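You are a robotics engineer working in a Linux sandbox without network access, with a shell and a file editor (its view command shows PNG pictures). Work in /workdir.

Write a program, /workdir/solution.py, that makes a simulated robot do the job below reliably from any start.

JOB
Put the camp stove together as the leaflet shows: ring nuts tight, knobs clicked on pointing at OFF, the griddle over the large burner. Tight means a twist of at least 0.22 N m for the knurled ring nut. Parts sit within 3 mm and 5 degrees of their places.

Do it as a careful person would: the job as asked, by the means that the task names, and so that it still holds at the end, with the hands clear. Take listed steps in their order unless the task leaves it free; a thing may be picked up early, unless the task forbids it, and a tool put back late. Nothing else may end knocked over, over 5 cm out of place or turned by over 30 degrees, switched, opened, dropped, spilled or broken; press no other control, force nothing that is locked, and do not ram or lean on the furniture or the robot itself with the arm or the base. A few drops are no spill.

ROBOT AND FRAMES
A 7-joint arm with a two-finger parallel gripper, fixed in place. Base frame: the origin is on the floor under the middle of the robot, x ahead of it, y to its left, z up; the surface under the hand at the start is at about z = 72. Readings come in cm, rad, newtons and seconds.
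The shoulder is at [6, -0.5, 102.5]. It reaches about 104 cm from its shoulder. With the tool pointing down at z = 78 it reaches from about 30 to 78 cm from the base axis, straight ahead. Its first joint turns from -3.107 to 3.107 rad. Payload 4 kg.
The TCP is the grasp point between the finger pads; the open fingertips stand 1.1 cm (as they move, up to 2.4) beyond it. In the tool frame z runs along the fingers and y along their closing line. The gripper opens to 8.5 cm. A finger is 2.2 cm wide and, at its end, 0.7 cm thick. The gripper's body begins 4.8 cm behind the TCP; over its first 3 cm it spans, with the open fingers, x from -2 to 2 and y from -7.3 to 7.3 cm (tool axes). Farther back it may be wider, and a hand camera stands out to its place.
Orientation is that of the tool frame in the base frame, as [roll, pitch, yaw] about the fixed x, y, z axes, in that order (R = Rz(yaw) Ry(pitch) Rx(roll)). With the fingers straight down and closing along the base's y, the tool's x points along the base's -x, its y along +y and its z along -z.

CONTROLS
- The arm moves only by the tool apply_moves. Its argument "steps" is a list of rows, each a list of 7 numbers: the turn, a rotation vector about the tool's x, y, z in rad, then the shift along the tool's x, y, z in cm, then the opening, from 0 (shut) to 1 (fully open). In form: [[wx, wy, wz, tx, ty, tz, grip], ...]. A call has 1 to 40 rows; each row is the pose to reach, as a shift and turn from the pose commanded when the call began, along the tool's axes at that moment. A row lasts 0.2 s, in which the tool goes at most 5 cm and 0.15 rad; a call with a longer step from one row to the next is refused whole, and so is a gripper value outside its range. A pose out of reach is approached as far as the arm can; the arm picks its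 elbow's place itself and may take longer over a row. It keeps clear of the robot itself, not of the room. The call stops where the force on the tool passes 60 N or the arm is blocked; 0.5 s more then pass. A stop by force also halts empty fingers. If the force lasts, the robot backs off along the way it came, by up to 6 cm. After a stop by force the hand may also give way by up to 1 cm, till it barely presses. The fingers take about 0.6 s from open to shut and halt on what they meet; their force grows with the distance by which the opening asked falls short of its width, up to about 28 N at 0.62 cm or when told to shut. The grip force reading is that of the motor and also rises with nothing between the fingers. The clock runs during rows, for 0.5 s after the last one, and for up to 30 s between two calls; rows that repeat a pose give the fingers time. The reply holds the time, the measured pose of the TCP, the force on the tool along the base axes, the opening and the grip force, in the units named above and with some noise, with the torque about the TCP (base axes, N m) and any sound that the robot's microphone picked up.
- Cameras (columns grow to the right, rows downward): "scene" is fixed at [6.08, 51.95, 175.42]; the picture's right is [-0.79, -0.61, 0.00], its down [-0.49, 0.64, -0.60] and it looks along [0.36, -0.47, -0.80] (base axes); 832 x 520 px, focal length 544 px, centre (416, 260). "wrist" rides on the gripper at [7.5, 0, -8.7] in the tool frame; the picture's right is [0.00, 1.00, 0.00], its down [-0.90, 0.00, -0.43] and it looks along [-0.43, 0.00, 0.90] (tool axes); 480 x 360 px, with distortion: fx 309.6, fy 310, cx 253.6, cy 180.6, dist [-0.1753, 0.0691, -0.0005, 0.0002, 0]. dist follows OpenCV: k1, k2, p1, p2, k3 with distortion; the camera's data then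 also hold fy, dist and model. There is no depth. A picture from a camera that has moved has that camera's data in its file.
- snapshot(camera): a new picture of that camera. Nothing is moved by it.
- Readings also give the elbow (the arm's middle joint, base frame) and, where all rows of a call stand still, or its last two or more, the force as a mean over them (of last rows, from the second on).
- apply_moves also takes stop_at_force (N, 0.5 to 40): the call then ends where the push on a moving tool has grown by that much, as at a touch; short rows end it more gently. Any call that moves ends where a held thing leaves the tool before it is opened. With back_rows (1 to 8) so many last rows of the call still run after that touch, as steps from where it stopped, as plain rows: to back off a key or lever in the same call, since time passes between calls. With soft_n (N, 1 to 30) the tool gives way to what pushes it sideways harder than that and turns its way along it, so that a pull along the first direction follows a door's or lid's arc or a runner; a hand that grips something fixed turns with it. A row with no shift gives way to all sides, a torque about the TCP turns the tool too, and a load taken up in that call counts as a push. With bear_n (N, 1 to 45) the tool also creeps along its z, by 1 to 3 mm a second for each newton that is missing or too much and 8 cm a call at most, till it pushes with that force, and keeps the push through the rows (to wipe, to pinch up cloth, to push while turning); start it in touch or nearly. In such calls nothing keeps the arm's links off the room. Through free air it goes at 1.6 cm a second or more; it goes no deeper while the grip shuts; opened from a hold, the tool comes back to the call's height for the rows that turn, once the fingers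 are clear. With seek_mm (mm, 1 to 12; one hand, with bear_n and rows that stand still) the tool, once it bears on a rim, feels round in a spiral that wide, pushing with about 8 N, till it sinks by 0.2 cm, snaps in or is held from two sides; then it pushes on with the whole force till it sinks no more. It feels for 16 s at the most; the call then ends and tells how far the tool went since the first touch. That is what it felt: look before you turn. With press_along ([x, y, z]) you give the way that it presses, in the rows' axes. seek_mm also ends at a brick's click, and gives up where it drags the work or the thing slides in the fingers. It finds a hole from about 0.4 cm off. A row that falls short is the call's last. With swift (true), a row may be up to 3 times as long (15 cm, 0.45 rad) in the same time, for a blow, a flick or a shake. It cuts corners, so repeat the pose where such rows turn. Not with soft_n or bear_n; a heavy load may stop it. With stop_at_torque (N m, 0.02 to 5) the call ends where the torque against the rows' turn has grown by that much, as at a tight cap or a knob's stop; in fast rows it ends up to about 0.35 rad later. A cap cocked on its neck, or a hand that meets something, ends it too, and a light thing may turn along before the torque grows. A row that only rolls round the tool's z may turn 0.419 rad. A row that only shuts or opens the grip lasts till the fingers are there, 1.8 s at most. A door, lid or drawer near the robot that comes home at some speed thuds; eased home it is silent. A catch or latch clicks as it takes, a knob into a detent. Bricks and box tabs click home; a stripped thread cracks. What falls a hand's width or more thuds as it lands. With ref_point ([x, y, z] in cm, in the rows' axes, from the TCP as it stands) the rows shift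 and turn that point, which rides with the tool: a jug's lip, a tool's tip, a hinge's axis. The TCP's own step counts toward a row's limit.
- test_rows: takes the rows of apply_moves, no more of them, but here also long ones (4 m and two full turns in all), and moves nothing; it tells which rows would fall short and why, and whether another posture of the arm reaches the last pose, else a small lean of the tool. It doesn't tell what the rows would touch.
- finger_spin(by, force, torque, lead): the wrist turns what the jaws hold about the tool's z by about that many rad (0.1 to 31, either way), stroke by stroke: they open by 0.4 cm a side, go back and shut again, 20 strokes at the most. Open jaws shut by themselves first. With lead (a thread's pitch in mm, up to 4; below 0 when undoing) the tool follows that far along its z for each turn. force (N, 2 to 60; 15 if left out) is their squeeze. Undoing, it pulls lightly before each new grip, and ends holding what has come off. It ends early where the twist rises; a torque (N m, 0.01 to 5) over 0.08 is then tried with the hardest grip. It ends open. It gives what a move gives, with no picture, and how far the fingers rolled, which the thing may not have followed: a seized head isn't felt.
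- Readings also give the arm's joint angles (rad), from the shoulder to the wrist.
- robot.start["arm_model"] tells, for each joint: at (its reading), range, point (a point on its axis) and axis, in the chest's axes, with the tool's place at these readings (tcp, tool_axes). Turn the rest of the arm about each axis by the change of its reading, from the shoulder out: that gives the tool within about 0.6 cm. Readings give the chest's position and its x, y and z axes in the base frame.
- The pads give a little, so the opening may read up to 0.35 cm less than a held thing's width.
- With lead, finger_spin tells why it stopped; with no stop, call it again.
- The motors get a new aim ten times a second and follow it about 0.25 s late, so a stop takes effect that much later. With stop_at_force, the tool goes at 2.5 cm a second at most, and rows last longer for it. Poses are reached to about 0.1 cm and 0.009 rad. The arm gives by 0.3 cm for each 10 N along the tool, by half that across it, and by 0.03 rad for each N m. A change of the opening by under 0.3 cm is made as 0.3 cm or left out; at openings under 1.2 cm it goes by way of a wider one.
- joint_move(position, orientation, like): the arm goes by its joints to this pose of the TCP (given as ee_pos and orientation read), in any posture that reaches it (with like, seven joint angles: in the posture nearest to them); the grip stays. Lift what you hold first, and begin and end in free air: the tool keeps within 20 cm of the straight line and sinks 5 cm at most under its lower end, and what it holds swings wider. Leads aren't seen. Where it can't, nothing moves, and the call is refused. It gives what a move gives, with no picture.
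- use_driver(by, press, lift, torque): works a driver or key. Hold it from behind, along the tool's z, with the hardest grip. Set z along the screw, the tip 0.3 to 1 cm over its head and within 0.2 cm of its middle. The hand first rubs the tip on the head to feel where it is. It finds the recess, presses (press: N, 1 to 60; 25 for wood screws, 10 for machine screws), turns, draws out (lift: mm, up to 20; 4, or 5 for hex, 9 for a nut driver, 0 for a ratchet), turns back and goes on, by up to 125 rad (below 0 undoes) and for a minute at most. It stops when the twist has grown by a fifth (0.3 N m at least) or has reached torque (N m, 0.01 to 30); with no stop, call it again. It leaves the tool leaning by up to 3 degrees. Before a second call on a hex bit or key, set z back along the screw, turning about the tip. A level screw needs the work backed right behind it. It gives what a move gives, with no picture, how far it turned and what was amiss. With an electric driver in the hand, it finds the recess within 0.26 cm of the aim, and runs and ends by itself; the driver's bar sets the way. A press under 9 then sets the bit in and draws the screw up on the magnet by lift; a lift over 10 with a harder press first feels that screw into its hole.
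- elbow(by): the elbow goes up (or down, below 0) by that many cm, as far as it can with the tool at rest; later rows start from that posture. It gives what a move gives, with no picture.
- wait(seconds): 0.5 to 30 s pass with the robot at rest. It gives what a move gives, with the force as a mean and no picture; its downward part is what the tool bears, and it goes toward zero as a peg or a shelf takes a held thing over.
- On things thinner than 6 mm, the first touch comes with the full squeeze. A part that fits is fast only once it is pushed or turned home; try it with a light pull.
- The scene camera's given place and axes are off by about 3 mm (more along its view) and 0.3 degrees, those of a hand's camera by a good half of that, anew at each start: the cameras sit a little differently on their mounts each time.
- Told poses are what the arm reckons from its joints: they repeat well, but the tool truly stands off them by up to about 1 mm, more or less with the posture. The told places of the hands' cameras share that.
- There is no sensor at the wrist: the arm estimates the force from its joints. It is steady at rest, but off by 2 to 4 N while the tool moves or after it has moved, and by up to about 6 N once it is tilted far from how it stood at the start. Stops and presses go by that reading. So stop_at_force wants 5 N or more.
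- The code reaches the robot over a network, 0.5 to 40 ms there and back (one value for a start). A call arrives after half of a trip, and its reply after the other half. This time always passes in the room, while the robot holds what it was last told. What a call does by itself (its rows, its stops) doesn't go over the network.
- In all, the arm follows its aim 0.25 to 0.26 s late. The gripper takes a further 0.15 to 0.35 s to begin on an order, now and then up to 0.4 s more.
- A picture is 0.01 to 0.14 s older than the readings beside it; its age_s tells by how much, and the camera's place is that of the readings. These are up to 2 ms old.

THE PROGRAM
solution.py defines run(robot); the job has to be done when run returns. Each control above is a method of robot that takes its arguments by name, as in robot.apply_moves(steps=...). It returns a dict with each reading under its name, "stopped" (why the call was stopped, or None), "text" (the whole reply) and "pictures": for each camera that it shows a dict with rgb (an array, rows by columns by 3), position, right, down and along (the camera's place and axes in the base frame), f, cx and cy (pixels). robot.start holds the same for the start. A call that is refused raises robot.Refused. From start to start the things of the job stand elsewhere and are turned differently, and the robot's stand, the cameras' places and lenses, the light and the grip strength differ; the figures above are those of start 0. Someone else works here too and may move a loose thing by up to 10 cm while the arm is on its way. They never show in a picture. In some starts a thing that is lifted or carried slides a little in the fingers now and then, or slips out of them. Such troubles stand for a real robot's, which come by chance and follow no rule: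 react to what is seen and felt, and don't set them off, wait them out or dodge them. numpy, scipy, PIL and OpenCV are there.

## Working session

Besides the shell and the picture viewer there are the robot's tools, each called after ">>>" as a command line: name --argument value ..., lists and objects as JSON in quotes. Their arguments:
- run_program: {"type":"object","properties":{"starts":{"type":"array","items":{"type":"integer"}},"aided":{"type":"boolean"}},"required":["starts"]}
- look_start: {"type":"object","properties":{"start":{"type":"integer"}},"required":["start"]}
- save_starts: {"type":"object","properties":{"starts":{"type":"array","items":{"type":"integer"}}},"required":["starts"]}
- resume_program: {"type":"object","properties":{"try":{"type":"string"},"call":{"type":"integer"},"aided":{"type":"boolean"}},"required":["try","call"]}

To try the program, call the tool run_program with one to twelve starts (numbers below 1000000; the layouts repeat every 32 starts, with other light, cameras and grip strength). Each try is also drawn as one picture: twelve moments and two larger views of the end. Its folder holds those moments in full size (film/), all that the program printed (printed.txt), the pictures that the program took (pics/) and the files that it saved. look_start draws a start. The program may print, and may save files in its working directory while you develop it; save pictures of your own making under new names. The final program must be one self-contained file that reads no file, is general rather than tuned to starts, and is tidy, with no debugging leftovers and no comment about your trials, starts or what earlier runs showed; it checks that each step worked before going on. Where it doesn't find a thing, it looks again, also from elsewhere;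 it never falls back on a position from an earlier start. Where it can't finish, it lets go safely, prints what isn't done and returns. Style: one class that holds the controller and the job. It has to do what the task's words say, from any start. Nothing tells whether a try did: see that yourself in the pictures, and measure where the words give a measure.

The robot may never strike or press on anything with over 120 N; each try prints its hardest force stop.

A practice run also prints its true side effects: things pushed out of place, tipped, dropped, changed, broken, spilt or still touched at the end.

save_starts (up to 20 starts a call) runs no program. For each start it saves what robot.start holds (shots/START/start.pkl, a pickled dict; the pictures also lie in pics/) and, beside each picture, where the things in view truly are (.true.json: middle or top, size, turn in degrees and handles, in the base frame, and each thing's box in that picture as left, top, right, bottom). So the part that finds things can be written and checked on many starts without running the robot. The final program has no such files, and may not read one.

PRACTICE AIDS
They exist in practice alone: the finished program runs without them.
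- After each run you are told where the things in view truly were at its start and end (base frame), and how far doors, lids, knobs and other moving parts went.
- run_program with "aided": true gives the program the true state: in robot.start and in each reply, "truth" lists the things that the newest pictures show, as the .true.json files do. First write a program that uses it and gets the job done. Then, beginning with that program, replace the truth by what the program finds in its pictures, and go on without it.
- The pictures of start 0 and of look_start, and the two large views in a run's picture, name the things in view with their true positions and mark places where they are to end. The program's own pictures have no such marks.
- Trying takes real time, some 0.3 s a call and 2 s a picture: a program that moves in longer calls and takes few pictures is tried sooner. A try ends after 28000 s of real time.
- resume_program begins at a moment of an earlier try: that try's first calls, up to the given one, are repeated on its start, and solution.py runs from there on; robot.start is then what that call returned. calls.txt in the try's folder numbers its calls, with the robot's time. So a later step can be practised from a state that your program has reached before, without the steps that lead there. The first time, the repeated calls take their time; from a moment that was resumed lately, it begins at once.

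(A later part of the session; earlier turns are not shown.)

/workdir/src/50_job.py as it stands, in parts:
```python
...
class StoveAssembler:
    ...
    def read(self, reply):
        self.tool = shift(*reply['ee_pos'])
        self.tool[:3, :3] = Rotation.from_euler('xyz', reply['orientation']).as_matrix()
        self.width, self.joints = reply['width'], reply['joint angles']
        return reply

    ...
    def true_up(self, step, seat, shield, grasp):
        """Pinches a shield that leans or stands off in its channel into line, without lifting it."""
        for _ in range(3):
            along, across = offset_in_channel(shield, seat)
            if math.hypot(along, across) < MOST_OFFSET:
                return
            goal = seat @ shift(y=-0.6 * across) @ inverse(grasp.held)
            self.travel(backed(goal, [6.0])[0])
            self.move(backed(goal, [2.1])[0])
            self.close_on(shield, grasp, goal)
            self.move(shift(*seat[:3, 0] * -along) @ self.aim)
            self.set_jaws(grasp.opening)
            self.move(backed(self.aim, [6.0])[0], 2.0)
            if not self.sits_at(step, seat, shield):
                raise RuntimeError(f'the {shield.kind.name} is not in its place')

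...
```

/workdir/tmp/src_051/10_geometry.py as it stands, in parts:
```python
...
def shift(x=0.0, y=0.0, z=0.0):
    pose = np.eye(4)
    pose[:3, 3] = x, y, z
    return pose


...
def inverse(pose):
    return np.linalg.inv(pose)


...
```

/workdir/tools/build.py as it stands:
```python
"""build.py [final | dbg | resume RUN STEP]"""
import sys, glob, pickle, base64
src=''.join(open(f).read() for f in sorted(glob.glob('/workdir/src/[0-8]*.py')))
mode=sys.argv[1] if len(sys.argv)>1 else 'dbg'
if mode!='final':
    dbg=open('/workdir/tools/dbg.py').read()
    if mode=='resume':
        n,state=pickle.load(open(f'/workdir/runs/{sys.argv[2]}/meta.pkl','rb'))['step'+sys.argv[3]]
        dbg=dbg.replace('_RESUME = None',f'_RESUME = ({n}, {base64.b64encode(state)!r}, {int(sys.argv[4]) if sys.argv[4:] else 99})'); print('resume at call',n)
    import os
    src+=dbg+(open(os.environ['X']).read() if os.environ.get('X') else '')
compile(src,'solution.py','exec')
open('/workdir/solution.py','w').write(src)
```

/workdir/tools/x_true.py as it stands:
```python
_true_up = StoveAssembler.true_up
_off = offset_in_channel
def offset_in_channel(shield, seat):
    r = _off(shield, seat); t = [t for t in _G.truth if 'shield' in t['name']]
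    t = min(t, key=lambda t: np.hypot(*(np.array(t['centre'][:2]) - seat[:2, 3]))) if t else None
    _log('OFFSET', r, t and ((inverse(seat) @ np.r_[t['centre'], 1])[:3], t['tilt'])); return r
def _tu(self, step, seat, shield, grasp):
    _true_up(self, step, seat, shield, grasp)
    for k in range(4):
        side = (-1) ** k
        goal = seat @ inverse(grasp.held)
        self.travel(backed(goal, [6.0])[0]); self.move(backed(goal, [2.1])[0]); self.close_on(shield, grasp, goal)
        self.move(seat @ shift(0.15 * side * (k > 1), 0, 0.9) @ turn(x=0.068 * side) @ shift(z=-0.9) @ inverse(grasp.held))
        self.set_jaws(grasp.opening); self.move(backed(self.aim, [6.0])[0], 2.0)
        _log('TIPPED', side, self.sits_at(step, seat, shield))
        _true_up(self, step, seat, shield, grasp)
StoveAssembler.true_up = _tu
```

```bash
cd /workdir && grep -E "STEP|OFFSET|TIPPED|MISHAP|STOP" runs/053_start181/log.txt | cut -c15-140 | sed -e 's/(array.*), / t/' -e 's/OFFSET//' | tr -d '\n' | sed 's/TIPPED/\n/g;s/STEP/\nSTEP/g'; echo; for r in runs/043_start*; do echo $r $(grep -m1 survey $r/log.txt | cut -c28-70) $(grep -m1 "STEP 15" $r/log.txt | cut -c1-6); done
```

```text
STEP 15 short wind shield [ 0.01 -0.01]  t0)
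 1 True [-0.   -0.22]  t3) [ 0. -0.]  t0)
 -1 True [ 0.02 -0.02]  t0)
 1 True [ 0.09 -0.21]  t3) [0.07 0.1 ]  t2)
 -1 True [-0.02  0.2 ]  t3) [ 0.02 -0.2 ]  t3) [ 0.02 -0.19]  t3)
STEP 16 short wind shield [-0.07  0.02]  t0)
 1 True [-0.06 -0.19]  t3) [-0.02  0.02]  t0)
 -1 True [0.   0.22]  t3) [-0.05 -0.11]  t2)
 1 True [ 0.06 -0.16]  t3) [-0.01  0.02]  t0)
 -1 True [-0.1   0.21]  t3) [ 0.03 -0.12]  t2)
STEP 17 long wind shield [-0.05 -0.02]  t0)
 1 True [ 0.01 -0.22]  t3) [-0.03 -0.11]  t1)
 -1 True [0.01 0.2 ]  t3) [ 0.01 -0.02]  t0)
 1 True [ 0.16 -0.22]  t3) [-0.06 -0.02]  t0)
 -1 True [-0.04  0.2 ]  t3) [ 0.02 -0.14]  t2)
runs/043_start181 survey/calibrate/look_at [47.93, 11.25, 92. [ 351
runs/043_start182 survey/sweep [26.68, -63.7, 110.85] [-1.004 [ 347
runs/043_start183 survey/calibrate/look_at [27.13, 43.68, 92. [ 373
runs/043_start184 survey/sweep [67.16, -27.34, 110.84] [-0.14 [ 353
runs/043_start185 survey/sweep [14.41, 51.46, 110.8] [1.037, [ 358
runs/043_start186 survey/sweep [73.09, -0.02, 110.78] [0.284, [ 378
runs/043_start187 survey/sweep [14.3, 51.36, 110.94] [1.014, [ 363
runs/043_start188 survey/sweep [14.42, 51.34, 110.91] [1.019, [ 544
runs/043_start189 survey/sweep [14.32, 51.32, 111.11] [0.935, [ 374
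runs/043_start190 survey/sweep [14.46, 51.51, 111.09] [0.944, [ 357
runs/043_start191 survey/sweep [49.74, 28.16, 110.89] [0.124, [ 348
runs/043_start192 survey/sweep [50.81, -49.8, 111.0] [-0.55, [ 417
```

```bash
cd /workdir && python3 - <<'E'
p='src/50_job.py'; s=open(p).read()
def rep(a,b):
    global s
    assert s.count(a)==1,(s.count(a),a); s=s.replace(a,b)
rep('''        """Pinches a shield that leans or stands off in its channel into line, without lifting it."""
        for _ in range(3):
''','''        """Pinches a shield that leans or stands off in its channel into line, without lifting it.

        Each pinch lies a little farther from the side to which the shield has tipped.
        """
        goal = seat @ inverse(grasp.held)
        for _ in range(4):
''')
rep('''            goal = seat @ shift(y=-0.6 * across) @ inverse(grasp.held)
''','''            goal = shift(*seat[:3, 1] * -0.3 * across) @ goal
''')
open(p,'w').write(s)
E
X=tools/x_true.py python3 tools/build.py resume 043_start184 15
```

```text
resume at call 353
```

>>> resume_program --try "043_start184" --call 353 --aided true

```text
start 184: the program ran to its end; ended at 1546 s after 330 calls; force stops 0; side effects: none; picture: runs/054_start184/film.png
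truly, at the start (base frame, cm): camp stove body middle [36.6, 34.4, 75.9], turned -46.0 degrees; drip bowl middle [68.5, 28.6, 72.7], turned 134.0 degrees; large burner cup middle [73.3, 8.9, 73.2], turned 85.0 degrees; large flame ring middle [64.5, -4.7, 72.7], turned -138.0 degrees; large burner top middle [12.5, 67.5, 72.6], turned 38.0 degrees; pan support middle [39.3, 63.1, 75.3], turned 74.0 degrees; drip bowl middle [80.6, 17.6, 72.7], turned 34.0 degrees; small burner cup middle [56.2, 12.7, 73.2], turned 145.0 degrees; small flame ring middle [67.4, 16.0, 72.7], turned 61.0 degrees; small burner top middle [61.3, 7.5, 72.6], turned 75.0 degrees; pan support middle [22.7, 76.5, 75.3], turned 1.0 degrees; short wind shield middle [49.3, 51.3, 78.0], turned -60.0 degrees; short wind shield middle [56.6, 38.4, 78.0], turned -60.0 degrees; long wind shield middle [56.6, 47.0, 78.0], turned -60.0 degrees; pitta griddle middle [17.9, 48.8, 73.8], turned -45.0 degrees; knurled ring nut middle [47.4, 14.6, 72.5], turned 36.0 degrees
truly, at the end (base frame, cm): camp stove body middle [36.6, 34.4, 75.9], turned -46.0 degrees; drip bowl middle [32.2, 40.3, 77.7], turned 164.0 degrees; pan support middle [42.3, 30.0, 80.3], turned 44.0 degrees; drip bowl middle [42.2, 30.1, 77.7], turned 45.0 degrees; small flame ring middle [42.3, 30.0, 81.2], turned 86.0 degrees; small burner top middle [42.3, 30.0, 82.0], turned 104.0 degrees; pan support middle [32.3, 40.3, 80.3], turned -46.0 degrees; short wind shield middle [27.9, 45.5, 82.0], turned 44.0 degrees; short wind shield middle [47.3, 25.3, 82.0], turned 44.0 degrees; long wind shield middle [42.5, 40.1, 82.0], turned -46.0 degrees; pitta griddle middle [32.2, 40.3, 84.7], turned -46.0 degrees; knurled ring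 nut middle [32.3, 40.3, 77.8], turned 68.0 degrees; control knob middle [27.9, 31.6, 78.4], turned -46.0 degrees; control knob middle [33.5, 25.9, 78.4], turned -46.0 degrees; slotted shield stand middle [55.3, 46.2, 73.4], turned -60.0 degrees
fitted 18, 0 notes
```

```bash
cd /workdir && grep -E "STEP|OFFSET|TIPPED|MISHAP|STOP" runs/054_start184/log.txt | cut -c15-140 | sed -e 's/(array.*), / t/' -e 's/OFFSET//' | tr -d '\n' | sed 's/TIPPED/\n/g;s/STEP/\nSTEP/g'; echo
```

```text
STEP 15 short wind shield [-0.03 -0.01]  t0)
 1 True [-0.03  0.01]  t0)
 -1 True [-0.04 -0.01]  t0)
 1 True [ 0.06 -0.2 ]  t3) [ 0.08 -0.2 ]  t3) [-0.05  0.01]  t0)
 -1 True [-0.06  0.21]  t3) [ 0.05 -0.01]  t0)
STEP 16 short wind shield [-0.02 -0.02]  t0)
 1 True [-0.08  0.  ]  t0)
 -1 True [-0.04  0.19]  t3) [ 0.05 -0.01]  t0)
 1 True [ 0.1  -0.21]  t3) [0.05 0.  ]  t0)
 -1 True [-0.03  0.19]  t3) [-0.03 -0.02]  t0)
STEP 17 long wind shield [-0.04 -0.01]  t0)
 1 True [ 0.09 -0.22]  t3) [-0.05 -0.02]  t0)
 -1 True [-0.02  0.19]  t3) [-0.03 -0.03]  t0)
 1 True [ 0.09 -0.01]  t0)
 -1 True [-0.05  0.19]  t3) [-0.05  0.19]  t3) [ 0.06 -0.03]  t0)
```

```bash
cd /workdir && python3 tools/build.py final && cp solution.py tmp/final_055.py && cp -r src tmp/src_055 && diff tmp/final_051.py solution.py; (python3 -m pyflakes solution.py 2>&1 || true) | head; awk 'length>120' solution.py | wc -l; grep -n -E "open\(|pickle|truth|print\(" solution.py
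```

```text
1052c1052
< MOST_SAG = 0.35
---
> MOST_SAG, MOST_OFFSET = 0.35, 0.17
1066a1067,1075
> def offset_in_channel(shield, seat):
>     """How far a shield's middle stands off, along and across its channel; it may lean on the channel's lip."""
>     lip = shift(z=SLOT_DEPTH)
>     outline = placed(inverse(lip), shield.kind.outline)
>     guess = ranked(shield.views, outline, poses_around(seat @ lip, (0, 0.5, 0.05), (3, 0.09, 0.006)))[0]
>     found = fit(shield.views, outline, guess, (0.3, 0.04, 0.01, 0.1, 0, 0.003))
>     return carry(inverse(seat) @ found.pose, (5 - SLOT_DEPTH) * UP)[:2]
> 
> 
1532,1537c1541
<         self.send(backed(goal, (1.7, 1.3, 0.9, 0.6, 0.35, 0.15, 0.0, 0.0)), stop_at_force=8.0)
<         if not alike(self.tool, goal, 0.25, 0.04):
<             raise RuntimeError(f'the fingers met something on their way to the {part.kind.name}')
<         self.set_jaws(max(grasp.width - 0.8, 0.0))
<         if not max(0.08, grasp.width - 0.4) < self.width < grasp.width + 0.35:
<             raise RuntimeError(f'the fingers did not close on the {part.kind.name}')
---
>         self.close_on(part, grasp, goal)
1544a1549,1557
>     def close_on(self, part, grasp, goal):
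>         """Goes the last of the way to a tool pose round a part, and shuts the fingers."""
>         self.send(backed(goal, (1.7, 1.3, 0.9, 0.6, 0.35, 0.15, 0.0, 0.0)), stop_at_force=8.0)
>         if not alike(self.tool, goal, 0.25, 0.04):
>             raise RuntimeError(f'the fingers met something on their way to the {part.kind.name}')
>         self.set_jaws(max(grasp.width - 0.8, 0.0))
>         if not max(0.08, grasp.width - 0.4) < self.width < grasp.width + 0.35:
>             raise RuntimeError(f'the fingers did not close on the {part.kind.name}')
> 
1695a1709,1710
>         if kind.family == 'shield':
>             self.true_up(step, seat, part, grasp)
1735a1751,1770
> 
>     def true_up(self, step, seat, shield, grasp):
>         """Pinches a shield that leans or stands off in its channel into line, without lifting it.
> 
>         Each pinch lies a little farther from the side to which the shield has tipped.
>         """
>         goal = seat @ inverse(grasp.held)
>         for _ in range(4):
>             along, across = offset_in_channel(shield, seat)
>             if math.hypot(along, across) < MOST_OFFSET:
>                 return
>             goal = shift(*seat[:3, 1] * -0.3 * across) @ goal
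>             self.travel(backed(goal, [6.0])[0])
>             self.move(backed(goal, [2.1])[0])
>             self.close_on(shield, grasp, goal)
>             self.move(shift(*seat[:3, 0] * -along) @ self.aim)
>             self.set_jaws(grasp.opening)
>             self.move(backed(self.aim, [6.0])[0], 2.0)
>             if not self.sits_at(step, seat, shield):
>                 raise RuntimeError(f'the {shield.kind.name} is not in its place')
python3.13: No module named pyflakes
0
1880:            print(f'Stopped, because {trouble}. Not fitted:', ', '.join(step.kind.name for step in steps))
```

>>> run_program --starts '[229,230,231,232,233,234,235,236,237,238,239,240]' --aided false

```text
start 229: the program ran to its end; ended at 1217 s after 487 calls; force stops 0; side effects: none; picture: runs/055_start229/film.png
truly, at the start (base frame, cm): camp stove body middle [31.5, 45.7, 75.9], turned -45.0 degrees; drip bowl middle [68.6, 12.0, 72.7], turned -18.0 degrees; large burner cup middle [44.5, 17.5, 73.2], turned -36.0 degrees; large flame ring middle [51.2, 22.5, 72.7], turned 145.0 degrees; large burner top middle [7.6, 50.5, 72.6], turned 140.0 degrees; pan support middle [35.4, 75.7, 75.3], turned -72.0 degrees; drip bowl middle [66.5, 35.3, 72.7], turned -66.0 degrees; small burner cup middle [31.3, 24.8, 73.2], turned 27.0 degrees; small flame ring middle [45.0, 29.5, 72.7], turned 165.0 degrees; small burner top middle [52.1, 12.7, 72.6], turned 13.0 degrees; pan support middle [20.0, 85.0, 75.3], turned 26.0 degrees; short wind shield middle [42.5, 55.2, 78.0], turned -40.0 degrees; short wind shield middle [53.9, 45.7, 78.0], turned -40.0 degrees; long wind shield middle [50.9, 53.7, 78.0], turned -40.0 degrees; pitta griddle middle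 [11.9, 62.5, 73.8], turned -46.0 degrees; knurled ring nut middle [38.7, 21.6, 72.5], turned 86.0 degrees
truly, at the end (base frame, cm): camp stove body middle [31.5, 45.7, 75.9], turned -45.0 degrees; drip bowl middle [27.1, 51.5, 77.7], turned -19.0 degrees; pan support middle [27.1, 51.5, 80.3], turned -45.0 degrees; drip bowl middle [37.3, 41.3, 77.7], turned -112.0 degrees; small burner cup middle [37.4, 41.3, 79.8], turned 42.0 degrees; small flame ring middle [37.4, 41.4, 81.2], turned -154.0 degrees; small burner top middle [37.5, 41.4, 82.0], turned 95.0 degrees; pan support middle [37.2, 41.3, 80.3], turned -45.0 degrees; short wind shield middle [22.7, 56.6, 82.0], turned 45.0 degrees; short wind shield middle [42.5, 36.8, 82.0], turned 45.0 degrees; long wind shield middle [37.4, 51.5, 82.0], turned -45.0 degrees; pitta griddle middle [27.1, 51.5, 84.7], turned -45.0 degrees; knurled ring nut middle [37.3, 41.3, 77.8], turned 119.0 degrees; control knob middle [22.9, 42.7, 78.4], turned -45.0 degrees; control knob middle [28.6, 37.0, 78.4], turned -45.0 degrees; slotted shield stand middle [49.8, 52.3, 73.4], turned -39.0 degrees

start 230: the program ran to its end; ended at 1137 s after 468 calls; force stops 0; side effects: none; picture: runs/055_start230/film.png
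truly, at the start (base frame, cm): camp stove body middle [48.2, 1.8, 75.9], turned -91.0 degrees; drip bowl middle [65.5, -24.4, 72.7], turned -115.0 degrees; large burner cup middle [53.1, -27.3, 73.2], turned -173.0 degrees; large flame ring middle [41.0, -32.6, 72.7], turned 118.0 degrees; large burner top middle [37.9, 40.5, 72.6], turned -137.0 degrees; pan support middle [71.3, 22.9, 75.3], turned -141.0 degrees; drip bowl middle [63.1, -44.9, 72.7], turned 9.0 degrees; small burner cup middle [36.4, -18.6, 73.2], turned -29.0 degrees; small flame ring middle [53.2, -37.5, 72.7], turned -110.0 degrees; small burner top middle [45.9, -20.7, 72.6], turned 118.0 degrees; pan support middle [60.7, 45.5, 75.3], turned 22.0 degrees; short wind shield middle [66.7, 5.3, 78.0], turned -98.0 degrees; short wind shield middle [64.7, -9.4, 78.0], turned -98.0 degrees; long wind shield middle [69.9, -2.6, 78.0], turned -98.0 degrees; pitta griddle middle [51.7, 28.0, 73.8], turned -95.0 degrees; knurled ring nut middle [38.4, -25.0, 72.5], turned 161.0 degrees
truly, at the end (base frame, cm): camp stove body middle [48.2, 1.8, 75.9], turned -91.0 degrees; drip bowl middle [49.1, -5.4, 77.7], turned -175.0 degrees; pan support middle [49.4, 9.0, 80.3], turned -91.0 degrees; drip bowl middle [49.3, 8.9, 77.7], turned 69.0 degrees; small burner cup middle [49.1, -5.4, 79.8], turned -6.0 degrees; small flame ring middle [49.2, -5.4, 81.2], turned -78.0 degrees; small burner top middle [49.2, -5.5, 82.0], turned 133.0 degrees; pan support middle [49.1, -5.4, 80.3], turned -1.0 degrees; short wind shield middle [49.9, 15.8, 82.0], turned -1.0 degrees; short wind shield middle [49.4, -12.2, 82.0], turned -1.0 degrees; long wind shield middle [56.4, 1.6, 82.0], turned -91.0 degrees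; pitta griddle middle [49.3, 9.1, 84.7], turned -91.0 degrees; knurled ring nut middle [49.1, -5.4, 77.8], turned -158.0 degrees; control knob middle [40.1, 5.9, 78.4], turned -91.0 degrees; control knob middle [39.9, -2.1, 78.4], turned -92.0 degrees; slotted shield stand middle [68.2, -2.4, 73.4], turned -98.0 degrees

start 231: the program ran to its end; ended at 1071 s after 426 calls; force stops 0; side effects: none; picture: runs/055_start231/film.png
truly, at the start (base frame, cm): camp stove body middle [24.9, 44.5, 75.9], turned -47.0 degrees; drip bowl middle [57.8, 40.9, 72.7], turned -140.0 degrees; large burner cup middle [11.7, 33.0, 73.2], turned -160.0 degrees; large flame ring middle [43.2, 14.1, 72.7], turned 157.0 degrees; large burner top middle [26.8, 82.0, 72.6], turned -110.0 degrees; pan support middle [14.5, 71.1, 75.3], turned -52.0 degrees; drip bowl middle [67.3, 18.7, 72.7], turned 78.0 degrees; small burner cup middle [46.7, 43.4, 73.2], turned 51.0 degrees; small flame ring middle [52.4, 17.3, 72.7], turned -97.0 degrees; small burner top middle [29.3, 18.6, 72.6], turned -38.0 degrees; pan support middle [-3.7, 79.9, 75.3], turned -111.0 degrees; short wind shield middle [29.6, 62.7, 78.0], turned -30.0 degrees; short wind shield middle [42.4, 55.3, 78.0], turned -30.0 degrees; long wind shield middle [38.1, 62.6, 78.0], turned -30.0 degrees; pitta griddle middle [4.4, 57.5, 73.8], turned -32.0 degrees; knurled ring nut middle [33.6, 23.9, 72.5], turned -80.0 degrees
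truly, at the end (base frame, cm): camp stove body middle [24.9, 44.5, 75.9], turned -47.0 degrees; drip bowl middle [20.7, 50.4, 77.7], turned -154.0 degrees; pan support middle [20.7, 50.4, 80.3], turned -47.0 degrees; drip bowl middle [30.5, 39.8, 77.7], turned 121.0 degrees; small burner cup middle [30.6, 39.9, 79.8], turned 64.0 degrees; small flame ring middle [30.6, 39.8, 81.2], turned -54.0 degrees; small burner top middle [30.6, 39.9, 82.0], turned -24.0 degrees; pan support middle [30.5, 39.8, 80.3], turned 133.0 degrees; short wind shield middle [16.3, 55.6, 82.0], turned 43.0 degrees; short wind shield middle [35.5, 35.2, 82.0], turned 43.0 degrees; long wind shield middle [30.9, 50.1, 82.0], turned -47.0 degrees; pitta griddle middle [20.7, 50.4, 84.7], turned -47.0 degrees; knurled ring nut middle [30.6, 39.9, 77.8], turned -51.0 degrees; control knob middle [16.2, 41.8, 78.4], turned -46.0 degrees; control knob middle [21.7, 35.9, 78.4], turned -47.0 degrees; slotted shield stand middle [37.2, 61.0, 73.4], turned -31.0 degrees

start 232: the program ran to its end; ended at 1055 s after 426 calls; force stops 0; side effects: none; picture: runs/055_start232/film.png
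truly, at the start (base frame, cm): camp stove body middle [35.1, 42.1, 75.9], turned -45.0 degrees; drip bowl middle [60.0, 58.7, 72.7], turned 4.0 degrees; large burner cup middle [62.0, 11.0, 73.2], turned -180.0 degrees; large flame ring middle [45.3, 13.1, 72.7], turned -167.0 degrees; large burner top middle [7.5, 69.4, 72.6], turned 128.0 degrees; pan support middle [49.3, 72.7, 75.3], turned 47.0 degrees; drip bowl middle [67.6, 24.1, 72.7], turned -146.0 degrees; small burner cup middle [31.6, 23.1, 73.2], turned -95.0 degrees; small flame ring middle [55.3, 16.7, 72.7], turned -14.0 degrees; small burner top middle [61.5, 40.0, 72.6], turned 95.0 degrees; pan support middle [31.0, 74.7, 75.3], turned 106.0 degrees; short wind shield middle [41.7, 57.0, 78.0], turned -46.0 degrees; short wind shield middle [51.9, 46.3, 78.0], turned -46.0 degrees; long wind shield middle [49.8, 54.5, 78.0], turned -46.0 degrees; pitta griddle middle [15.3, 57.5, 73.8], turned 110.0 degrees; knurled ring nut middle [49.6, 23.3, 72.5], turned -31.0 degrees
truly, at the end (base frame, cm): camp stove body middle [35.1, 42.2, 75.9], turned -45.0 degrees; drip bowl middle [40.8, 37.9, 77.7], turned -1.0 degrees; pan support middle [40.8, 37.9, 80.3], turned -45.0 degrees; drip bowl middle [30.7, 48.0, 77.7], turned -116.0 degrees; small burner cup middle [40.9, 37.8, 79.8], turned -80.0 degrees; small burner top middle [40.9, 37.9, 82.0], turned 156.0 degrees; pan support middle [30.7, 48.0, 80.3], turned 135.0 degrees; short wind shield middle [26.2, 53.1, 82.0], turned 45.0 degrees; short wind shield middle [45.9, 33.2, 82.0], turned 45.0 degrees; long wind shield middle [41.0, 48.1, 82.0], turned -45.0 degrees; pitta griddle middle [30.6, 48.0, 84.7], turned 135.0 degrees; control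 knob middle [26.4, 39.2, 78.4], turned -45.0 degrees; knurled ring nut middle [40.9, 37.8, 77.8], turned -162.0 degrees; control knob middle [32.1, 33.5, 78.4], turned -45.0 degrees; slotted shield stand middle [48.3, 53.1, 73.4], turned -46.0 degrees

start 233: the program ran to its end; ended at 1134 s after 474 calls; force stops 0; side effects: none; picture: runs/055_start233/film.png
truly, at the start (base frame, cm): camp stove body middle [35.3, 42.2, 75.9], turned -45.0 degrees; drip bowl middle [73.7, 27.2, 72.7], turned 150.0 degrees; large burner cup middle [46.7, 24.5, 73.2], turned 67.0 degrees; large flame ring middle [46.4, 6.0, 72.7], turned -13.0 degrees; large burner top middle [10.8, 41.8, 72.6], turned -80.0 degrees; pan support middle [48.6, 71.3, 75.3], turned 48.0 degrees; drip bowl middle [74.7, 4.0, 72.7], turned -78.0 degrees; small burner cup middle [24.6, 28.5, 73.2], turned -101.0 degrees; small flame ring middle [65.2, 35.6, 72.7], turned -9.0 degrees; small burner top middle [55.5, 16.7, 72.6], turned 52.0 degrees; pan support middle [29.9, 76.2, 75.3], turned 42.0 degrees; short wind shield middle [42.7, 56.7, 78.0], turned -45.0 degrees; short wind shield middle [53.1, 46.2, 78.0], turned -45.0 degrees; long wind shield middle [50.9, 54.4, 78.0], turned -45.0 degrees; pitta griddle middle [14.8, 61.5, 73.8], turned -25.0 degrees; knurled ring nut middle [38.4, 17.8, 72.5], turned 109.0 degrees
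truly, at the end (base frame, cm): camp stove body middle [35.3, 42.2, 75.9], turned -45.0 degrees; drip bowl middle [30.9, 48.1, 77.7], turned -179.0 degrees; pan support middle [41.1, 37.9, 80.3], turned -45.0 degrees; drip bowl middle [41.1, 37.9, 77.7], turned -33.0 degrees; small burner cup middle [41.2, 37.9, 79.8], turned -102.0 degrees; small flame ring middle [41.2, 37.9, 81.2], turned 8.0 degrees; small burner top middle [41.3, 38.0, 82.0], turned 80.0 degrees; pan support middle [30.9, 48.0, 80.3], turned 45.0 degrees; short wind shield middle [26.4, 53.0, 82.0], turned 45.0 degrees; short wind shield middle [46.2, 33.3, 82.0], turned 45.0 degrees; long wind shield middle [41.1, 48.1, 82.0], turned -45.0 degrees; pitta griddle middle [31.0, 48.1, 84.7], turned -45.0 degrees; knurled ring nut middle [41.1, 37.9, 77.8], turned 138.0 degrees; control knob middle [26.7, 39.2, 78.4], turned -45.0 degrees; control knob middle [32.4, 33.6, 78.4], turned -45.0 degrees; slotted shield stand middle [49.8, 53.3, 73.4], turned -46.0 degrees

start 234: the program ran to its end; ended at 1089 s after 447 calls; force stops 0; side effects: none; picture: runs/055_start234/film.png
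truly, at the start (base frame, cm): camp stove body middle [28.2, 31.2, 75.9], turned 137.0 degrees; drip bowl middle [60.9, 31.1, 72.7], turned -24.0 degrees; large burner cup middle [44.9, 18.2, 73.2], turned 5.0 degrees; large flame ring middle [48.7, 1.4, 72.7], turned 114.0 degrees; large burner top middle [5.0, 44.9, 72.6], turned -25.0 degrees; pan support middle [28.3, 61.3, 75.3], turned -44.0 degrees; drip bowl middle [77.1, 22.3, 72.7], turned -42.0 degrees; small burner cup middle [77.9, 8.3, 73.2], turned -16.0 degrees; small flame ring middle [58.7, 19.0, 72.7], turned -99.0 degrees; small burner top middle [67.1, 14.5, 72.6], turned -86.0 degrees; pan support middle [15.8, 71.3, 75.3], turned -28.0 degrees; short wind shield middle [41.7, 53.5, 78.0], turned -33.0 degrees; short wind shield middle [54.1, 45.4, 78.0], turned -33.0 degrees; long wind shield middle [50.2, 53.0, 78.0], turned -33.0 degrees; pitta griddle middle [13.5, 53.5, 73.8], turned -48.0 degrees; knurled ring nut middle [41.0, 9.1, 72.5], turned 113.0 degrees
truly, at the end (base frame, cm): camp stove body middle [28.1, 31.3, 75.9], turned 137.0 degrees; drip bowl middle [32.7, 25.7, 77.7], turned -81.0 degrees; pan support middle [22.2, 35.3, 80.3], turned -43.0 degrees; drip bowl middle [22.2, 35.4, 77.7], turned 19.0 degrees; small burner cup middle [22.2, 35.4, 79.8], turned 46.0 degrees; small flame ring middle [22.2, 35.4, 81.2], turned -50.0 degrees; small burner top middle [22.2, 35.4, 82.0], turned -38.0 degrees; pan support middle [32.7, 25.7, 80.3], turned -43.0 degrees; short wind shield middle [37.5, 20.8, 82.0], turned 47.0 degrees; short wind shield middle [16.9, 39.7, 82.0], turned 47.0 degrees; long wind shield middle [22.6, 25.2, 82.0], turned -43.0 degrees; pitta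 griddle middle [32.7, 25.7, 84.7], turned -42.0 degrees; knurled ring nut middle [22.2, 35.4, 77.8], turned -179.0 degrees; control knob middle [30.7, 40.0, 78.4], turned 138.0 degrees; knurled ring nut middle [32.8, 25.7, 77.8], turned -9.0 degrees; control knob middle [36.6, 34.6, 78.4], turned 138.0 degrees

start 235: the program ran to its end; ended at 1076 s after 427 calls; force stops 0; side effects: none; picture: runs/055_start235/film.png
truly, at the start (base frame, cm): camp stove body middle [35.1, 42.1, 75.9], turned -45.0 degrees; drip bowl middle [59.1, 60.2, 72.7], turned 165.0 degrees; large burner cup middle [63.1, 40.9, 73.2], turned 130.0 degrees; large flame ring middle [52.6, 6.7, 72.7], turned 145.0 degrees; large burner top middle [3.4, 65.7, 72.6], turned 21.0 degrees; pan support middle [22.7, 64.8, 75.3], turned -41.0 degrees; drip bowl middle [75.3, 13.0, 72.7], turned -78.0 degrees; small burner cup middle [35.5, 21.7, 73.2], turned 138.0 degrees; small flame ring middle [55.1, 35.1, 72.7], turned 29.0 degrees; small burner top middle [45.6, 21.2, 72.6], turned 154.0 degrees; pan support middle [29.9, 82.2, 75.3], turned 43.0 degrees; short wind shield middle [40.1, 57.6, 78.0], turned -45.0 degrees; short wind shield middle [50.5, 47.1, 78.0], turned -45.0 degrees; long wind shield middle [48.3, 55.4, 78.0], turned -45.0 degrees; pitta griddle middle [11.5, 55.5, 73.8], turned -136.0 degrees; knurled ring nut middle [48.0, 14.0, 72.5], turned 92.0 degrees
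truly, at the end (base frame, cm): camp stove body middle [35.1, 42.2, 75.9], turned -45.0 degrees; drip bowl middle [40.8, 37.9, 77.7], turned 149.0 degrees; large burner cup middle [30.7, 48.0, 79.8], turned 174.0 degrees; pan support middle [40.8, 37.8, 80.3], turned -45.0 degrees; drip bowl middle [30.7, 48.0, 77.7], turned -32.0 degrees; small burner top middle [40.8, 37.7, 82.0], turned -175.0 degrees; pan support middle [30.7, 48.0, 80.3], turned -45.0 degrees; short wind shield middle [26.2, 53.1, 82.0], turned 45.0 degrees; short wind shield middle [45.9, 33.3, 82.0], turned 45.0 degrees; long wind shield middle [40.9, 48.0, 82.0], turned -45.0 degrees; pitta griddle middle [30.7, 48.0, 84.7], turned -45.0 degrees; control knob middle [26.5, 39.2, 78.4], turned -45.0 degrees; knurled ring nut middle [30.7, 48.0, 77.8], turned 0.0 degrees; control knob middle [32.1, 33.5, 78.4], turned -45.0 degrees; slotted shield stand middle [47.1, 54.1, 73.4], turned -45.0 degrees

start 236: the program ran to its end; ended at 1099 s after 457 calls; force stops 0; side effects: none; picture: runs/055_start236/film.png
truly, at the start (base frame, cm): camp stove body middle [48.3, 15.9, 75.9], turned -90.0 degrees; drip bowl middle [69.0, -6.0, 72.7], turned -62.0 degrees; large burner cup middle [34.1, -27.4, 73.2], turned -14.0 degrees; large flame ring middle [44.2, -18.9, 72.7], turned 64.0 degrees; large burner top middle [42.7, 62.4, 72.6], turned 100.0 degrees; pan support middle [61.4, 39.9, 75.3], turned -72.0 degrees; drip bowl middle [60.5, -28.5, 72.7], turned -152.0 degrees; small burner cup middle [32.8, -2.5, 73.2], turned -116.0 degrees; small flame ring middle [57.9, -15.2, 72.7], turned -5.0 degrees; small burner top middle [46.5, -5.9, 72.6], turned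 92.0 degrees; pan support middle [65.7, 57.5, 75.3], turned 117.0 degrees; short wind shield middle [66.7, 25.0, 78.0], turned -101.0 degrees; short wind shield middle [64.0, 10.5, 78.0], turned -101.0 degrees; long wind shield middle [69.5, 17.0, 78.0], turned -101.0 degrees; pitta griddle middle [39.3, 41.2, 73.8], turned 172.0 degrees; knurled ring nut middle [37.0, -10.6, 72.5], turned -32.0 degrees
truly, at the end (base frame, cm): camp stove body middle [48.3, 15.9, 75.9], turned -90.0 degrees; drip bowl middle [49.4, 23.1, 77.7], turned -29.0 degrees; large burner cup middle [49.3, 23.1, 79.8], turned 97.0 degrees; pan support middle [49.4, 8.8, 80.3], turned -90.0 degrees; drip bowl middle [49.4, 8.8, 77.7], turned -106.0 degrees; small burner cup middle [49.4, 8.8, 79.8], turned -100.0 degrees; small burner top middle [49.6, 8.7, 82.0], turned 122.0 degrees; pan support middle [49.4, 23.1, 80.3], turned 0.0 degrees; short wind shield middle [49.6, 30.0, 82.0], turned -180.0 degrees; short wind shield middle [49.9, 2.0, 82.0], turned 0.0 degrees; long wind shield middle [56.5, 16.0, 82.0], turned -90.0 degrees; pitta griddle middle [49.4, 23.2, 84.7], turned -90.0 degrees; control knob middle [40.1, 19.9, 78.4], turned -90.0 degrees; knurled ring nut middle [49.3, 23.1, 77.8], turned 136.0 degrees; control knob middle [40.1, 11.9, 78.4], turned -89.0 degrees; slotted shield stand middle [67.6, 17.3, 73.4], turned -101.0 degrees

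start 237: the program ran to its end; ended at 1213 s after 496 calls; force stops 0; side effects: none; picture: runs/055_start237/film.png
truly, at the start (base frame, cm): camp stove body middle [44.6, 0.0, 75.9], turned -90.0 degrees; drip bowl middle [64.1, -19.4, 72.7], turned -101.0 degrees; large burner cup middle [28.5, -36.5, 73.2], turned 10.0 degrees; large flame ring middle [37.5, -37.1, 72.7], turned -32.0 degrees; large burner top middle [28.5, 18.9, 72.6], turned 179.0 degrees; pan support middle [53.8, 25.3, 75.3], turned -84.0 degrees; drip bowl middle [62.2, -37.5, 72.7], turned 44.0 degrees; small burner cup middle [29.2, -0.1, 73.2], turned -153.0 degrees; small flame ring middle [49.5, -35.0, 72.7], turned -54.0 degrees; small burner top middle [29.8, -19.8, 72.6], turned 113.0 degrees; pan support middle [71.9, 29.5, 75.3], turned -24.0 degrees; short wind shield middle [61.7, 9.2, 78.0], turned -82.0 degrees; short wind shield middle [63.7, -5.5, 78.0], turned -82.0 degrees; long wind shield middle [66.9, 2.4, 78.0], turned -82.0 degrees; pitta griddle middle [40.2, 22.6, 73.8], turned 88.0 degrees; knurled ring nut middle [40.5, -24.0, 72.5], turned -100.0 degrees
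truly, at the end (base frame, cm): camp stove body middle [44.6, 0.0, 75.9], turned -90.0 degrees; drip bowl middle [45.6, 7.1, 77.7], turned -70.0 degrees; pan support middle [45.5, -7.1, 80.3], turned -180.0 degrees; drip bowl middle [45.6, -7.1, 77.7], turned 78.0 degrees; small burner cup middle [45.7, -7.2, 79.8], turned -154.0 degrees; small flame ring middle [45.8, -7.2, 81.2], turned -29.0 degrees; small burner top middle [45.8, -7.1, 82.0], turned 140.0 degrees; pan support middle [45.6, 7.2, 80.3], turned -90.0 degrees; short wind shield middle [46.0, 14.0, 82.0], turned 0.0 degrees; short wind shield middle [46.1, -14.2, 82.0], turned 0.0 degrees; long wind shield middle [52.8, 0.0, 82.0], turned -90.0 degrees; pitta griddle middle [45.6, 7.2, 84.7], turned 90.0 degrees; knurled ring nut middle [45.6, -7.2, 77.8], turned -71.0 degrees; control knob middle [36.4, 4.0, 78.4], turned -90.0 degrees; control knob middle [36.4, -4.0, 78.4], turned -89.0 degrees; slotted shield stand middle [65.2, 2.2, 73.4], turned -82.0 degrees

start 238: the program ran to its end; ended at 1235 s after 469 calls; force stops 0; side effects: none; picture: runs/055_start238/film.png
truly, at the start (base frame, cm): camp stove body middle [40.1, 11.9, 75.9], turned -97.0 degrees; drip bowl middle [58.5, -12.7, 72.7], turned -95.0 degrees; large burner cup middle [34.1, -12.3, 73.2], turned 122.0 degrees; large flame ring middle [38.7, -33.5, 72.7], turned 74.0 degrees; large burner top middle [63.5, 56.7, 72.6], turned 13.0 degrees; pan support middle [77.9, 40.4, 75.3], turned 61.0 degrees; drip bowl middle [58.5, -25.0, 72.7], turned -90.0 degrees; small burner cup middle [31.4, -32.7, 73.2], turned -89.0 degrees; small flame ring middle [36.4, -26.2, 72.7], turned 93.0 degrees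; small burner top middle [59.7, -33.2, 72.6], turned 7.0 degrees; pan support middle [41.9, 52.5, 75.3], turned -88.0 degrees; short wind shield middle [59.6, 25.7, 78.0], turned -88.0 degrees; short wind shield middle [60.2, 10.9, 78.0], turned -88.0 degrees; long wind shield middle [64.1, 18.5, 78.0], turned -88.0 degrees; pitta griddle middle [50.3, 37.9, 73.8], turned -179.0 degrees; knurled ring nut middle [41.6, -11.2, 72.5], turned 43.0 degrees
truly, at the end (base frame, cm): camp stove body middle [40.2, 11.9, 75.9], turned -97.0 degrees; drip bowl middle [42.0, 19.0, 77.7], turned -63.0 degrees; pan support middle [42.1, 19.0, 80.3], turned -7.0 degrees; drip bowl middle [40.2, 4.7, 77.7], turned -82.0 degrees; small burner cup middle [40.3, 4.6, 79.8], turned -22.0 degrees; small flame ring middle [40.3, 4.6, 81.2], turned 143.0 degrees; small burner top middle [40.4, 4.5, 82.0], turned 75.0 degrees; pan support middle [40.3, 4.7, 80.3], turned -97.0 degrees; short wind shield middle [43.3, 25.6, 82.0], turned -7.0 degrees; short wind shield middle [39.7, -2.1, 82.0], turned -7.0 degrees; long wind shield middle [48.3, 10.9, 82.0], turned -97.0 degrees; pitta griddle middle [42.0, 19.0, 84.7], turned -97.0 degrees; knurled ring nut middle [40.3, 4.6, 77.8], turned 63.0 degrees; control knob middle [31.5, 9.0, 78.4], turned -97.0 degrees; control knob middle [32.5, 16.9, 78.4], turned -97.0 degrees; slotted shield stand middle [62.2, 18.4, 73.4], turned -87.0 degrees

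start 239: the program ran to its end; ended at 1134 s after 471 calls; force stops 0; side effects: none; picture: runs/055_start239/film.png
truly, at the start (base frame, cm): camp stove body middle [45.3, 10.0, 75.9], turned 82.0 degrees; drip bowl middle [67.7, -14.8, 72.7], turned -102.0 degrees; large burner cup middle [57.0, -42.0, 73.2], turned -14.0 degrees; large flame ring middle [45.0, -22.7, 72.7], turned -88.0 degrees; large burner top middle [37.2, 45.1, 72.6], turned -155.0 degrees; pan support middle [67.1, 34.9, 75.3], turned -97.0 degrees; drip bowl middle [66.8, -27.8, 72.7], turned -22.0 degrees; small burner cup middle [38.5, -29.7, 73.2], turned 81.0 degrees; small flame ring middle [67.1, -5.2, 72.7], turned 5.0 degrees; small burner top middle [56.1, -25.2, 72.6], turned -134.0 degrees; pan support middle [73.1, 52.1, 75.3], turned 14.0 degrees; short wind shield middle [62.9, 19.9, 78.0], turned -89.0 degrees; short wind shield middle [63.1, 5.1, 78.0], turned -89.0 degrees; long wind shield middle [67.2, 12.6, 78.0], turned -89.0 degrees; pitta griddle middle [46.2, 33.7, 73.8], turned -91.0 degrees; knurled ring nut middle [46.5, -12.5, 72.5], turned 143.0 degrees
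truly, at the end (base frame, cm): camp stove body middle [45.3, 10.0, 75.9], turned 82.0 degrees; pan support middle [43.3, 3.1, 80.3], turned -98.0 degrees; drip bowl middle [45.3, 17.2, 77.7], turned 17.0 degrees; small burner cup middle [45.4, 17.3, 79.8], turned 151.0 degrees; small flame ring middle [45.4, 17.4, 81.2], turned 71.0 degrees; small burner top middle [45.5, 17.4, 82.0], turned -83.0 degrees; pan support middle [45.3, 17.3, 80.3], turned -99.0 degrees; short wind shield middle [41.8, -3.6, 82.0], turned -9.0 degrees; short wind shield middle [45.9, 24.1, 82.0], turned -9.0 degrees; long wind shield middle [37.2, 11.2, 82.0], turned 81.0 degrees; pitta griddle middle [43.2, 3.1, 84.7], turned -99.0 degrees; knurled ring nut middle [45.4, 17.3, 77.8], turned -154.0 degrees; control knob middle [52.8, 4.9, 78.4], turned 82.0 degrees; control knob middle [54.0, 12.8, 78.4], turned 82.0 degrees; slotted shield stand middle [65.6, 12.5, 73.4], turned -90.0 degrees

start 240: the program ran to its end; ended at 1188 s after 493 calls; force stops 0; side effects: none; picture: runs/055_start240/film.png
truly, at the start (base frame, cm): camp stove body middle [34.7, 28.0, 75.9], turned 135.0 degrees; drip bowl middle [66.2, 23.6, 72.7], turned -51.0 degrees; large burner cup middle [63.3, -6.4, 73.2], turned 123.0 degrees; large flame ring middle [49.9, 2.6, 72.7], turned 93.0 degrees; large burner top middle [5.3, 44.0, 72.6], turned 106.0 degrees; pan support middle [35.5, 64.7, 75.3], turned 165.0 degrees; drip bowl middle [78.1, 14.7, 72.7], turned -130.0 degrees; small burner cup middle [58.9, 50.3, 73.2], turned -151.0 degrees; small flame ring middle [67.4, 10.2, 72.7], turned 93.0 degrees; small burner top middle [84.1, 7.7, 72.6], turned -44.0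 degrees; pan support middle [19.1, 74.4, 75.3], turned -138.0 degrees; short wind shield middle [41.8, 46.8, 78.0], turned -54.0 degrees; short wind shield middle [50.4, 34.7, 78.0], turned -54.0 degrees; long wind shield middle [49.6, 43.2, 78.0], turned -54.0 degrees; pitta griddle middle [18.0, 48.4, 73.8], turned -36.0 degrees; knurled ring nut middle [45.1, 8.2, 72.5], turned 131.0 degrees
truly, at the end (base frame, cm): camp stove body middle [34.7, 28.1, 75.9], turned 135.0 degrees; drip bowl middle [28.9, 32.5, 77.7], turned -18.0 degrees; pan support middle [28.9, 32.4, 80.3], turned 135.0 degrees; drip bowl middle [39.0, 22.2, 77.7], turned -145.0 degrees; small burner cup middle [28.9, 32.5, 79.8], turned -136.0 degrees; small flame ring middle [28.9, 32.6, 81.2], turned 133.0 degrees; small burner top middle [28.9, 32.6, 82.0], turned 14.0 degrees; pan support middle [39.0, 22.2, 80.3], turned 135.0 degrees; short wind shield middle [43.5, 17.1, 82.0], turned 45.0 degrees; short wind shield middle [23.8, 37.0, 82.0], turned 45.0 degrees; long wind shield middle [28.9, 22.2, 82.0], turned -45.0 degrees; pitta griddle middle [39.0, 22.1, 84.7], turned -45.0 degrees; knurled ring nut middle [28.9, 32.5, 77.8], turned 180.0 degrees; control knob middle [43.3, 31.0, 78.4], turned 134.0 degrees; control knob middle [37.7, 36.7, 78.4], turned 135.0 degrees; slotted shield stand middle [47.6, 41.8, 73.4], turned -54.0 degrees
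```

```bash
cd /workdir && cat runs/055_start*/printed.txt | wc -c && python3 - <<'E'
import numpy as np, math
from scipy.optimize import least_squares
# body, yaw, knobs, nuts(side +1 small/-1 large), loose parts
D={229:((31.5,45.7),-45,[(22.9,42.7),(28.6,37.0)],[(37.3,41.3)],dict(b=[(27.1,51.5),(37.3,41.3)],p=[(27.1,51.5),(37.2,41.3)],c=[(37.4,41.3)],r=[(37.4,41.4)],t=[(37.5,41.4)],g=[(27.1,51.5)],s=[(22.7,56.6),(42.5,36.8),(37.4,51.5)])),
230:((48.2,1.8),-91,[(40.1,5.9),(39.9,-2.1)],[(49.1,-5.4)],dict(b=[(49.1,-5.4),(49.3,8.9)],p=[(49.4,9.0),(49.1,-5.4)],c=[(49.1,-5.4)],r=[(49.2,-5.4)],t=[(49.2,-5.5)],g=[(49.3,9.1)],s=[(49.9,15.8),(49.4,-12.2),(56.4,1.6)])),
231:((24.9,44.5),-47,[(16.2,41.8),(21.7,35.9)],[(30.6,39.9)],dict(b=[(20.7,50.4),(30.5,39.8)],p=[(20.7,50.4),(30.5,39.8)],c=[(30.6,39.9)],r=[(30.6,39.8)],t=[(30.6,39.9)],g=[(20.7,50.4)],s=[(16.3,55.6),(35.5,35.2),(30.9,50.1)])),
232:((35.1,42.2),-45,[(26.4,39.2),(32.1,33.5)],[(40.9,37.8)],dict(b=[(40.8,37.9),(30.7,48.0)],p=[(40.8,37.9),(30.7,48.0)],c=[(40.9,37.8)],t=[(40.9,37.9)],g=[(30.6,48.0)],s=[(26.2,53.1),(45.9,33.2),(41.0,48.1)])),
233:((35.3,42.2),-45,[(26.7,39.2),(32.4,33.6)],[(41.1,37.9)],dict(b=[(30.9,48.1),(41.1,37.9)],p=[(41.1,37.9),(30.9,48.0)],c=[(41.2,37.9)],r=[(41.2,37.9)],t=[(41.3,38.0)],g=[(31.0,48.1)],s=[(26.4,53.0),(46.2,33.3),(41.1,48.1)])),
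234:((28.1,31.3),137,[(30.7,40.0),(36.6,34.6)],[(22.2,35.4),(32.8,25.7)],dict(b=[(32.7,25.7),(22.2,35.4)],p=[(22.2,35.3),(32.7,25.7)],c=[(22.2,35.4)],r=[(22.2,35.4)],t=[(22.2,35.4)],g=[(32.7,25.7)],s=[(37.5,20.8),(16.9,39.7),(22.6,25.2)])),
235:((35.1,42.2),-45,[(26.5,39.2),(32.1,33.5)],[(30.7,48.0)],dict(b=[(40.8,37.9),(30.7,48.0)],p=[(40.8,37.8),(30.7,48.0)],c=[(30.7,48.0)],t=[(40.8,37.7)],g=[(30.7,48.0)],s=[(26.2,53.1),(45.9,33.3),(40.9,48.0)])),
236:((48.3,15.9),-90,[(40.1,19.9),(40.1,11.9)],[(49.3,23.1)],dict(b=[(49.4,23.1),(49.4,8.8)],p=[(49.4,8.8),(49.4,23.1)],c=[(49.3,23.1),(49.4,8.8)],t=[(49.6,8.7)],g=[(49.4,23.2)],s=[(49.6,30.0),(49.9,2.0),(56.5,16.0)])),
237:((44.6,0.0),-90,[(36.4,4.0),(36.4,-4.0)],[(45.6,-7.2)],dict(b=[(45.6,7.1),(45.6,-7.1)],p=[(45.5,-7.1),(45.6,7.2)],c=[(45.7,-7.2)],r=[(45.8,-7.2)],t=[(45.8,-7.1)],g=[(45.6,7.2)],s=[(46.0,14.0),(46.1,-14.2),(52.8,0.0)])),
238:((40.2,11.9),-97,[(31.5,9.0),(32.5,16.9)],[(40.3,4.6)],dict(b=[(42.0,19.0),(40.2,4.7)],p=[(42.1,19.0),(40.3,4.7)],c=[(40.3,4.6)],r=[(40.3,4.6)],t=[(40.4,4.5)],g=[(42.0,19.0)],s=[(43.3,25.6),(39.7,-2.1),(48.3,10.9)])),
239:((45.3,10.0),82,[(52.8,4.9),(54.0,12.8)],[(45.4,17.3)],dict(b=[(45.3,17.2)],p=[(43.3,3.1),(45.3,17.3)],c=[(45.4,17.3)],r=[(45.4,17.4)],t=[(45.5,17.4)],g=[(43.2,3.1)],s=[(41.8,-3.6),(45.9,24.1),(37.2,11.2)])),
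240:((34.7,28.1),135,[(43.3,31.0),(37.7,36.7)],[(28.9,32.5)],dict(b=[(28.9,32.5),(39.0,22.2)],p=[(28.9,32.4),(39.0,22.2)],c=[(28.9,32.5)],r=[(28.9,32.6)],t=[(28.9,32.6)],g=[(39.0,22.1)],s=[(43.5,17.1),(23.8,37.0),(28.9,22.2)]))}
P=np.array([(-7.2,1.5),(7.2,1.5)]);K=np.array([(-4,-7.7),(4,-7.7)]);S=np.array([(-14,1.9),(14,1.9),(0,8.7)])
def loc(q,p): c,s=math.cos(q[2]),math.sin(q[2]); return (np.array(p)-q[:2])@np.array([[c,-s],[s,c]])
def off(q,p,T): d=loc(q,p)-T; return d[np.linalg.norm(d,axis=1).argmin()]
for n,(b,y,kn,nu,parts) in D.items():
    f=lambda q: np.r_[loc(q,b)-(0,.45),np.ravel([off(q,k,K) for k in kn]),np.ravel([off(q,k,P) for k in nu]),.4*np.ravel([off(q,k,P) for k in parts['b']]),(q[2]-math.radians(y))*4]
    q=least_squares(f,[*b,math.radians(y)]).x
    print(n,' '.join(f"{k}:"+'/'.join('%.1f'%(10*np.linalg.norm(off(q,p,S if k=='s' else P[:1] if k=='g' else P))) for p in v) for k,v in parts.items()))
E
OMP_NUM_THREADS=1 timeout 500 python3 tools/sh1.py 055 | cut -d'|' -f1
```

```text
0
229 b:0.4/0.3 p:0.4/1.3 c:0.7 r:1.1 t:1.9 g:0.4 s:1.3/0.7/1.0
230 b:0.3/0.8 p:0.8/0.3 c:0.3 r:1.0 t:1.2 g:1.3 s:0.7/0.3/0.6
231 b:0.4/1.4 p:0.4/1.4 c:0.2 r:1.1 t:0.2 g:0.4 s:0.9/0.3/0.2
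232 b:1.2/0.2 p:1.2/0.2 c:0.2 t:1.0 g:0.9 s:0.5/1.1/1.7
233 b:0.9/0.3 p:0.3/0.2 c:0.7 r:0.7 t:2.0 g:1.4 s:1.0/1.1/0.4
234 b:0.7/0.6 p:1.1/0.7 c:0.6 r:0.6 t:0.6 g:0.7 s:0.2/0.4/0.3
235 b:1.3/0.2 p:1.0/0.2 c:0.2 t:1.5 g:0.2 s:0.4/1.0/0.1
236 b:0.9/1.2 p:1.2/0.9 c:0.2/1.2 t:2.7 g:1.3 s:1.4/1.9/0.9
237 b:1.0/1.0 p:1.5/0.2 c:0.9 r:1.9 t:2.2 g:0.2 s:0.2/2.2/0.1
238 b:1.0/0.9 p:0.8/0.6 c:0.5 r:0.5 t:1.9 g:1.0 s:0.3/1.3/0.2
239 b:1.1 p:0.7/0.5 c:0.5 r:1.1 t:1.8 g:0.7 s:0.6/0.5/0.4
240 b:0.1/0.6 p:1.0/0.6 c:0.1 r:1.0 t:1.0 g:1.5 s:0.4/0.6/1.3
229 short mid -0.13  0.00 top  0.01 lean -0.0 m0.82 
229 short mid -0.02 -0.01 top -0.01 lean  0.1 m0.87 
229 long  mid  0.11 -0.01 top  0.02 lean -0.3 m0.83 
230 short mid -0.05 -0.01 top -0.02 lean  0.2 m0.62 
230 short mid -0.16 -0.02 top -0.07 lean  0.6 m0.60 
230 long  mid -0.01  0.00 top -0.03 lean  0.3 m0.54 
231 short mid  0.04  0.02 top  0.04 lean -0.2 m0.71 
231 short mid  0.06 -0.01 top -0.01 lean -0.1 m0.66 
231 long  mid -0.03 -0.02 top -0.01 lean -0.2 m0.70 
232 short mid -0.12 -0.02 top -0.04 lean  0.3 m0.60 
232 short mid  0.09 -0.02 top -0.04 lean  0.3 m0.64 
232 long  mid  0.03  0.08 top  0.25 lean -1.9 m0.56 
233 short mid  0.04 -0.01 top -0.01 lean  0.0 m0.59 
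233 short mid -0.01  0.01 top  0.02 lean -0.2 m0.70 
233 long  mid -0.05 -0.01 top  0.02 lean -0.3 m0.57 
234 short mid -0.00 -0.01 top -0.02 lean  0.1 m0.68 
234 short mid -0.00  0.12 top  0.30 lean -2.1 m0.57 
234 long  mid -0.04 -0.05 top -0.08 lean  0.4 m0.49 
235 short mid -0.04 -0.02 top -0.05 lean  0.3 m0.77 
235 short mid -0.04 -0.00 top -0.01 lean  0.1 m0.75 
235 long  mid -0.01 -0.01 top  0.02 lean -0.3 m0.69 
236 short mid  0.04  0.03 top  0.03 lean -0.0 m0.66 
236 short mid -0.10 -0.03 top -0.07 lean  0.4 m0.63 
236 long  mid -0.01 -0.06 top -0.07 lean  0.2 m0.58 
237 short mid -0.05 -0.01 top -0.03 lean  0.2 m0.78 
237 short mid -0.06  0.16 top  0.41 lean -2.9 m0.76 
237 long  mid  0.04  0.01 top  0.04 lean -0.4 m0.86 
238 short mid -0.06  0.03 top  0.04 lean -0.1 m0.59 
238 short mid  0.11 -0.02 top -0.03 lean  0.1 m0.61 
238 long  mid -0.04 -0.05 top -0.07 lean  0.2 m0.59 
239 short mid -0.00  0.04 top  0.08 lean -0.4 m0.52 
239 short mid -0.04 -0.05 top -0.08 lean  0.4 m0.55 
239 long  mid -0.04 -0.12 top -0.31 lean  2.2 m0.56 
240 short mid -0.04  0.00 top  0.00 lean -0.0 m0.83 
240 short mid -0.02  0.02 top  0.05 lean -0.3 m0.69 
240 long  mid -0.11 -0.06 top -0.10 lean  0.5 m0.68 
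```

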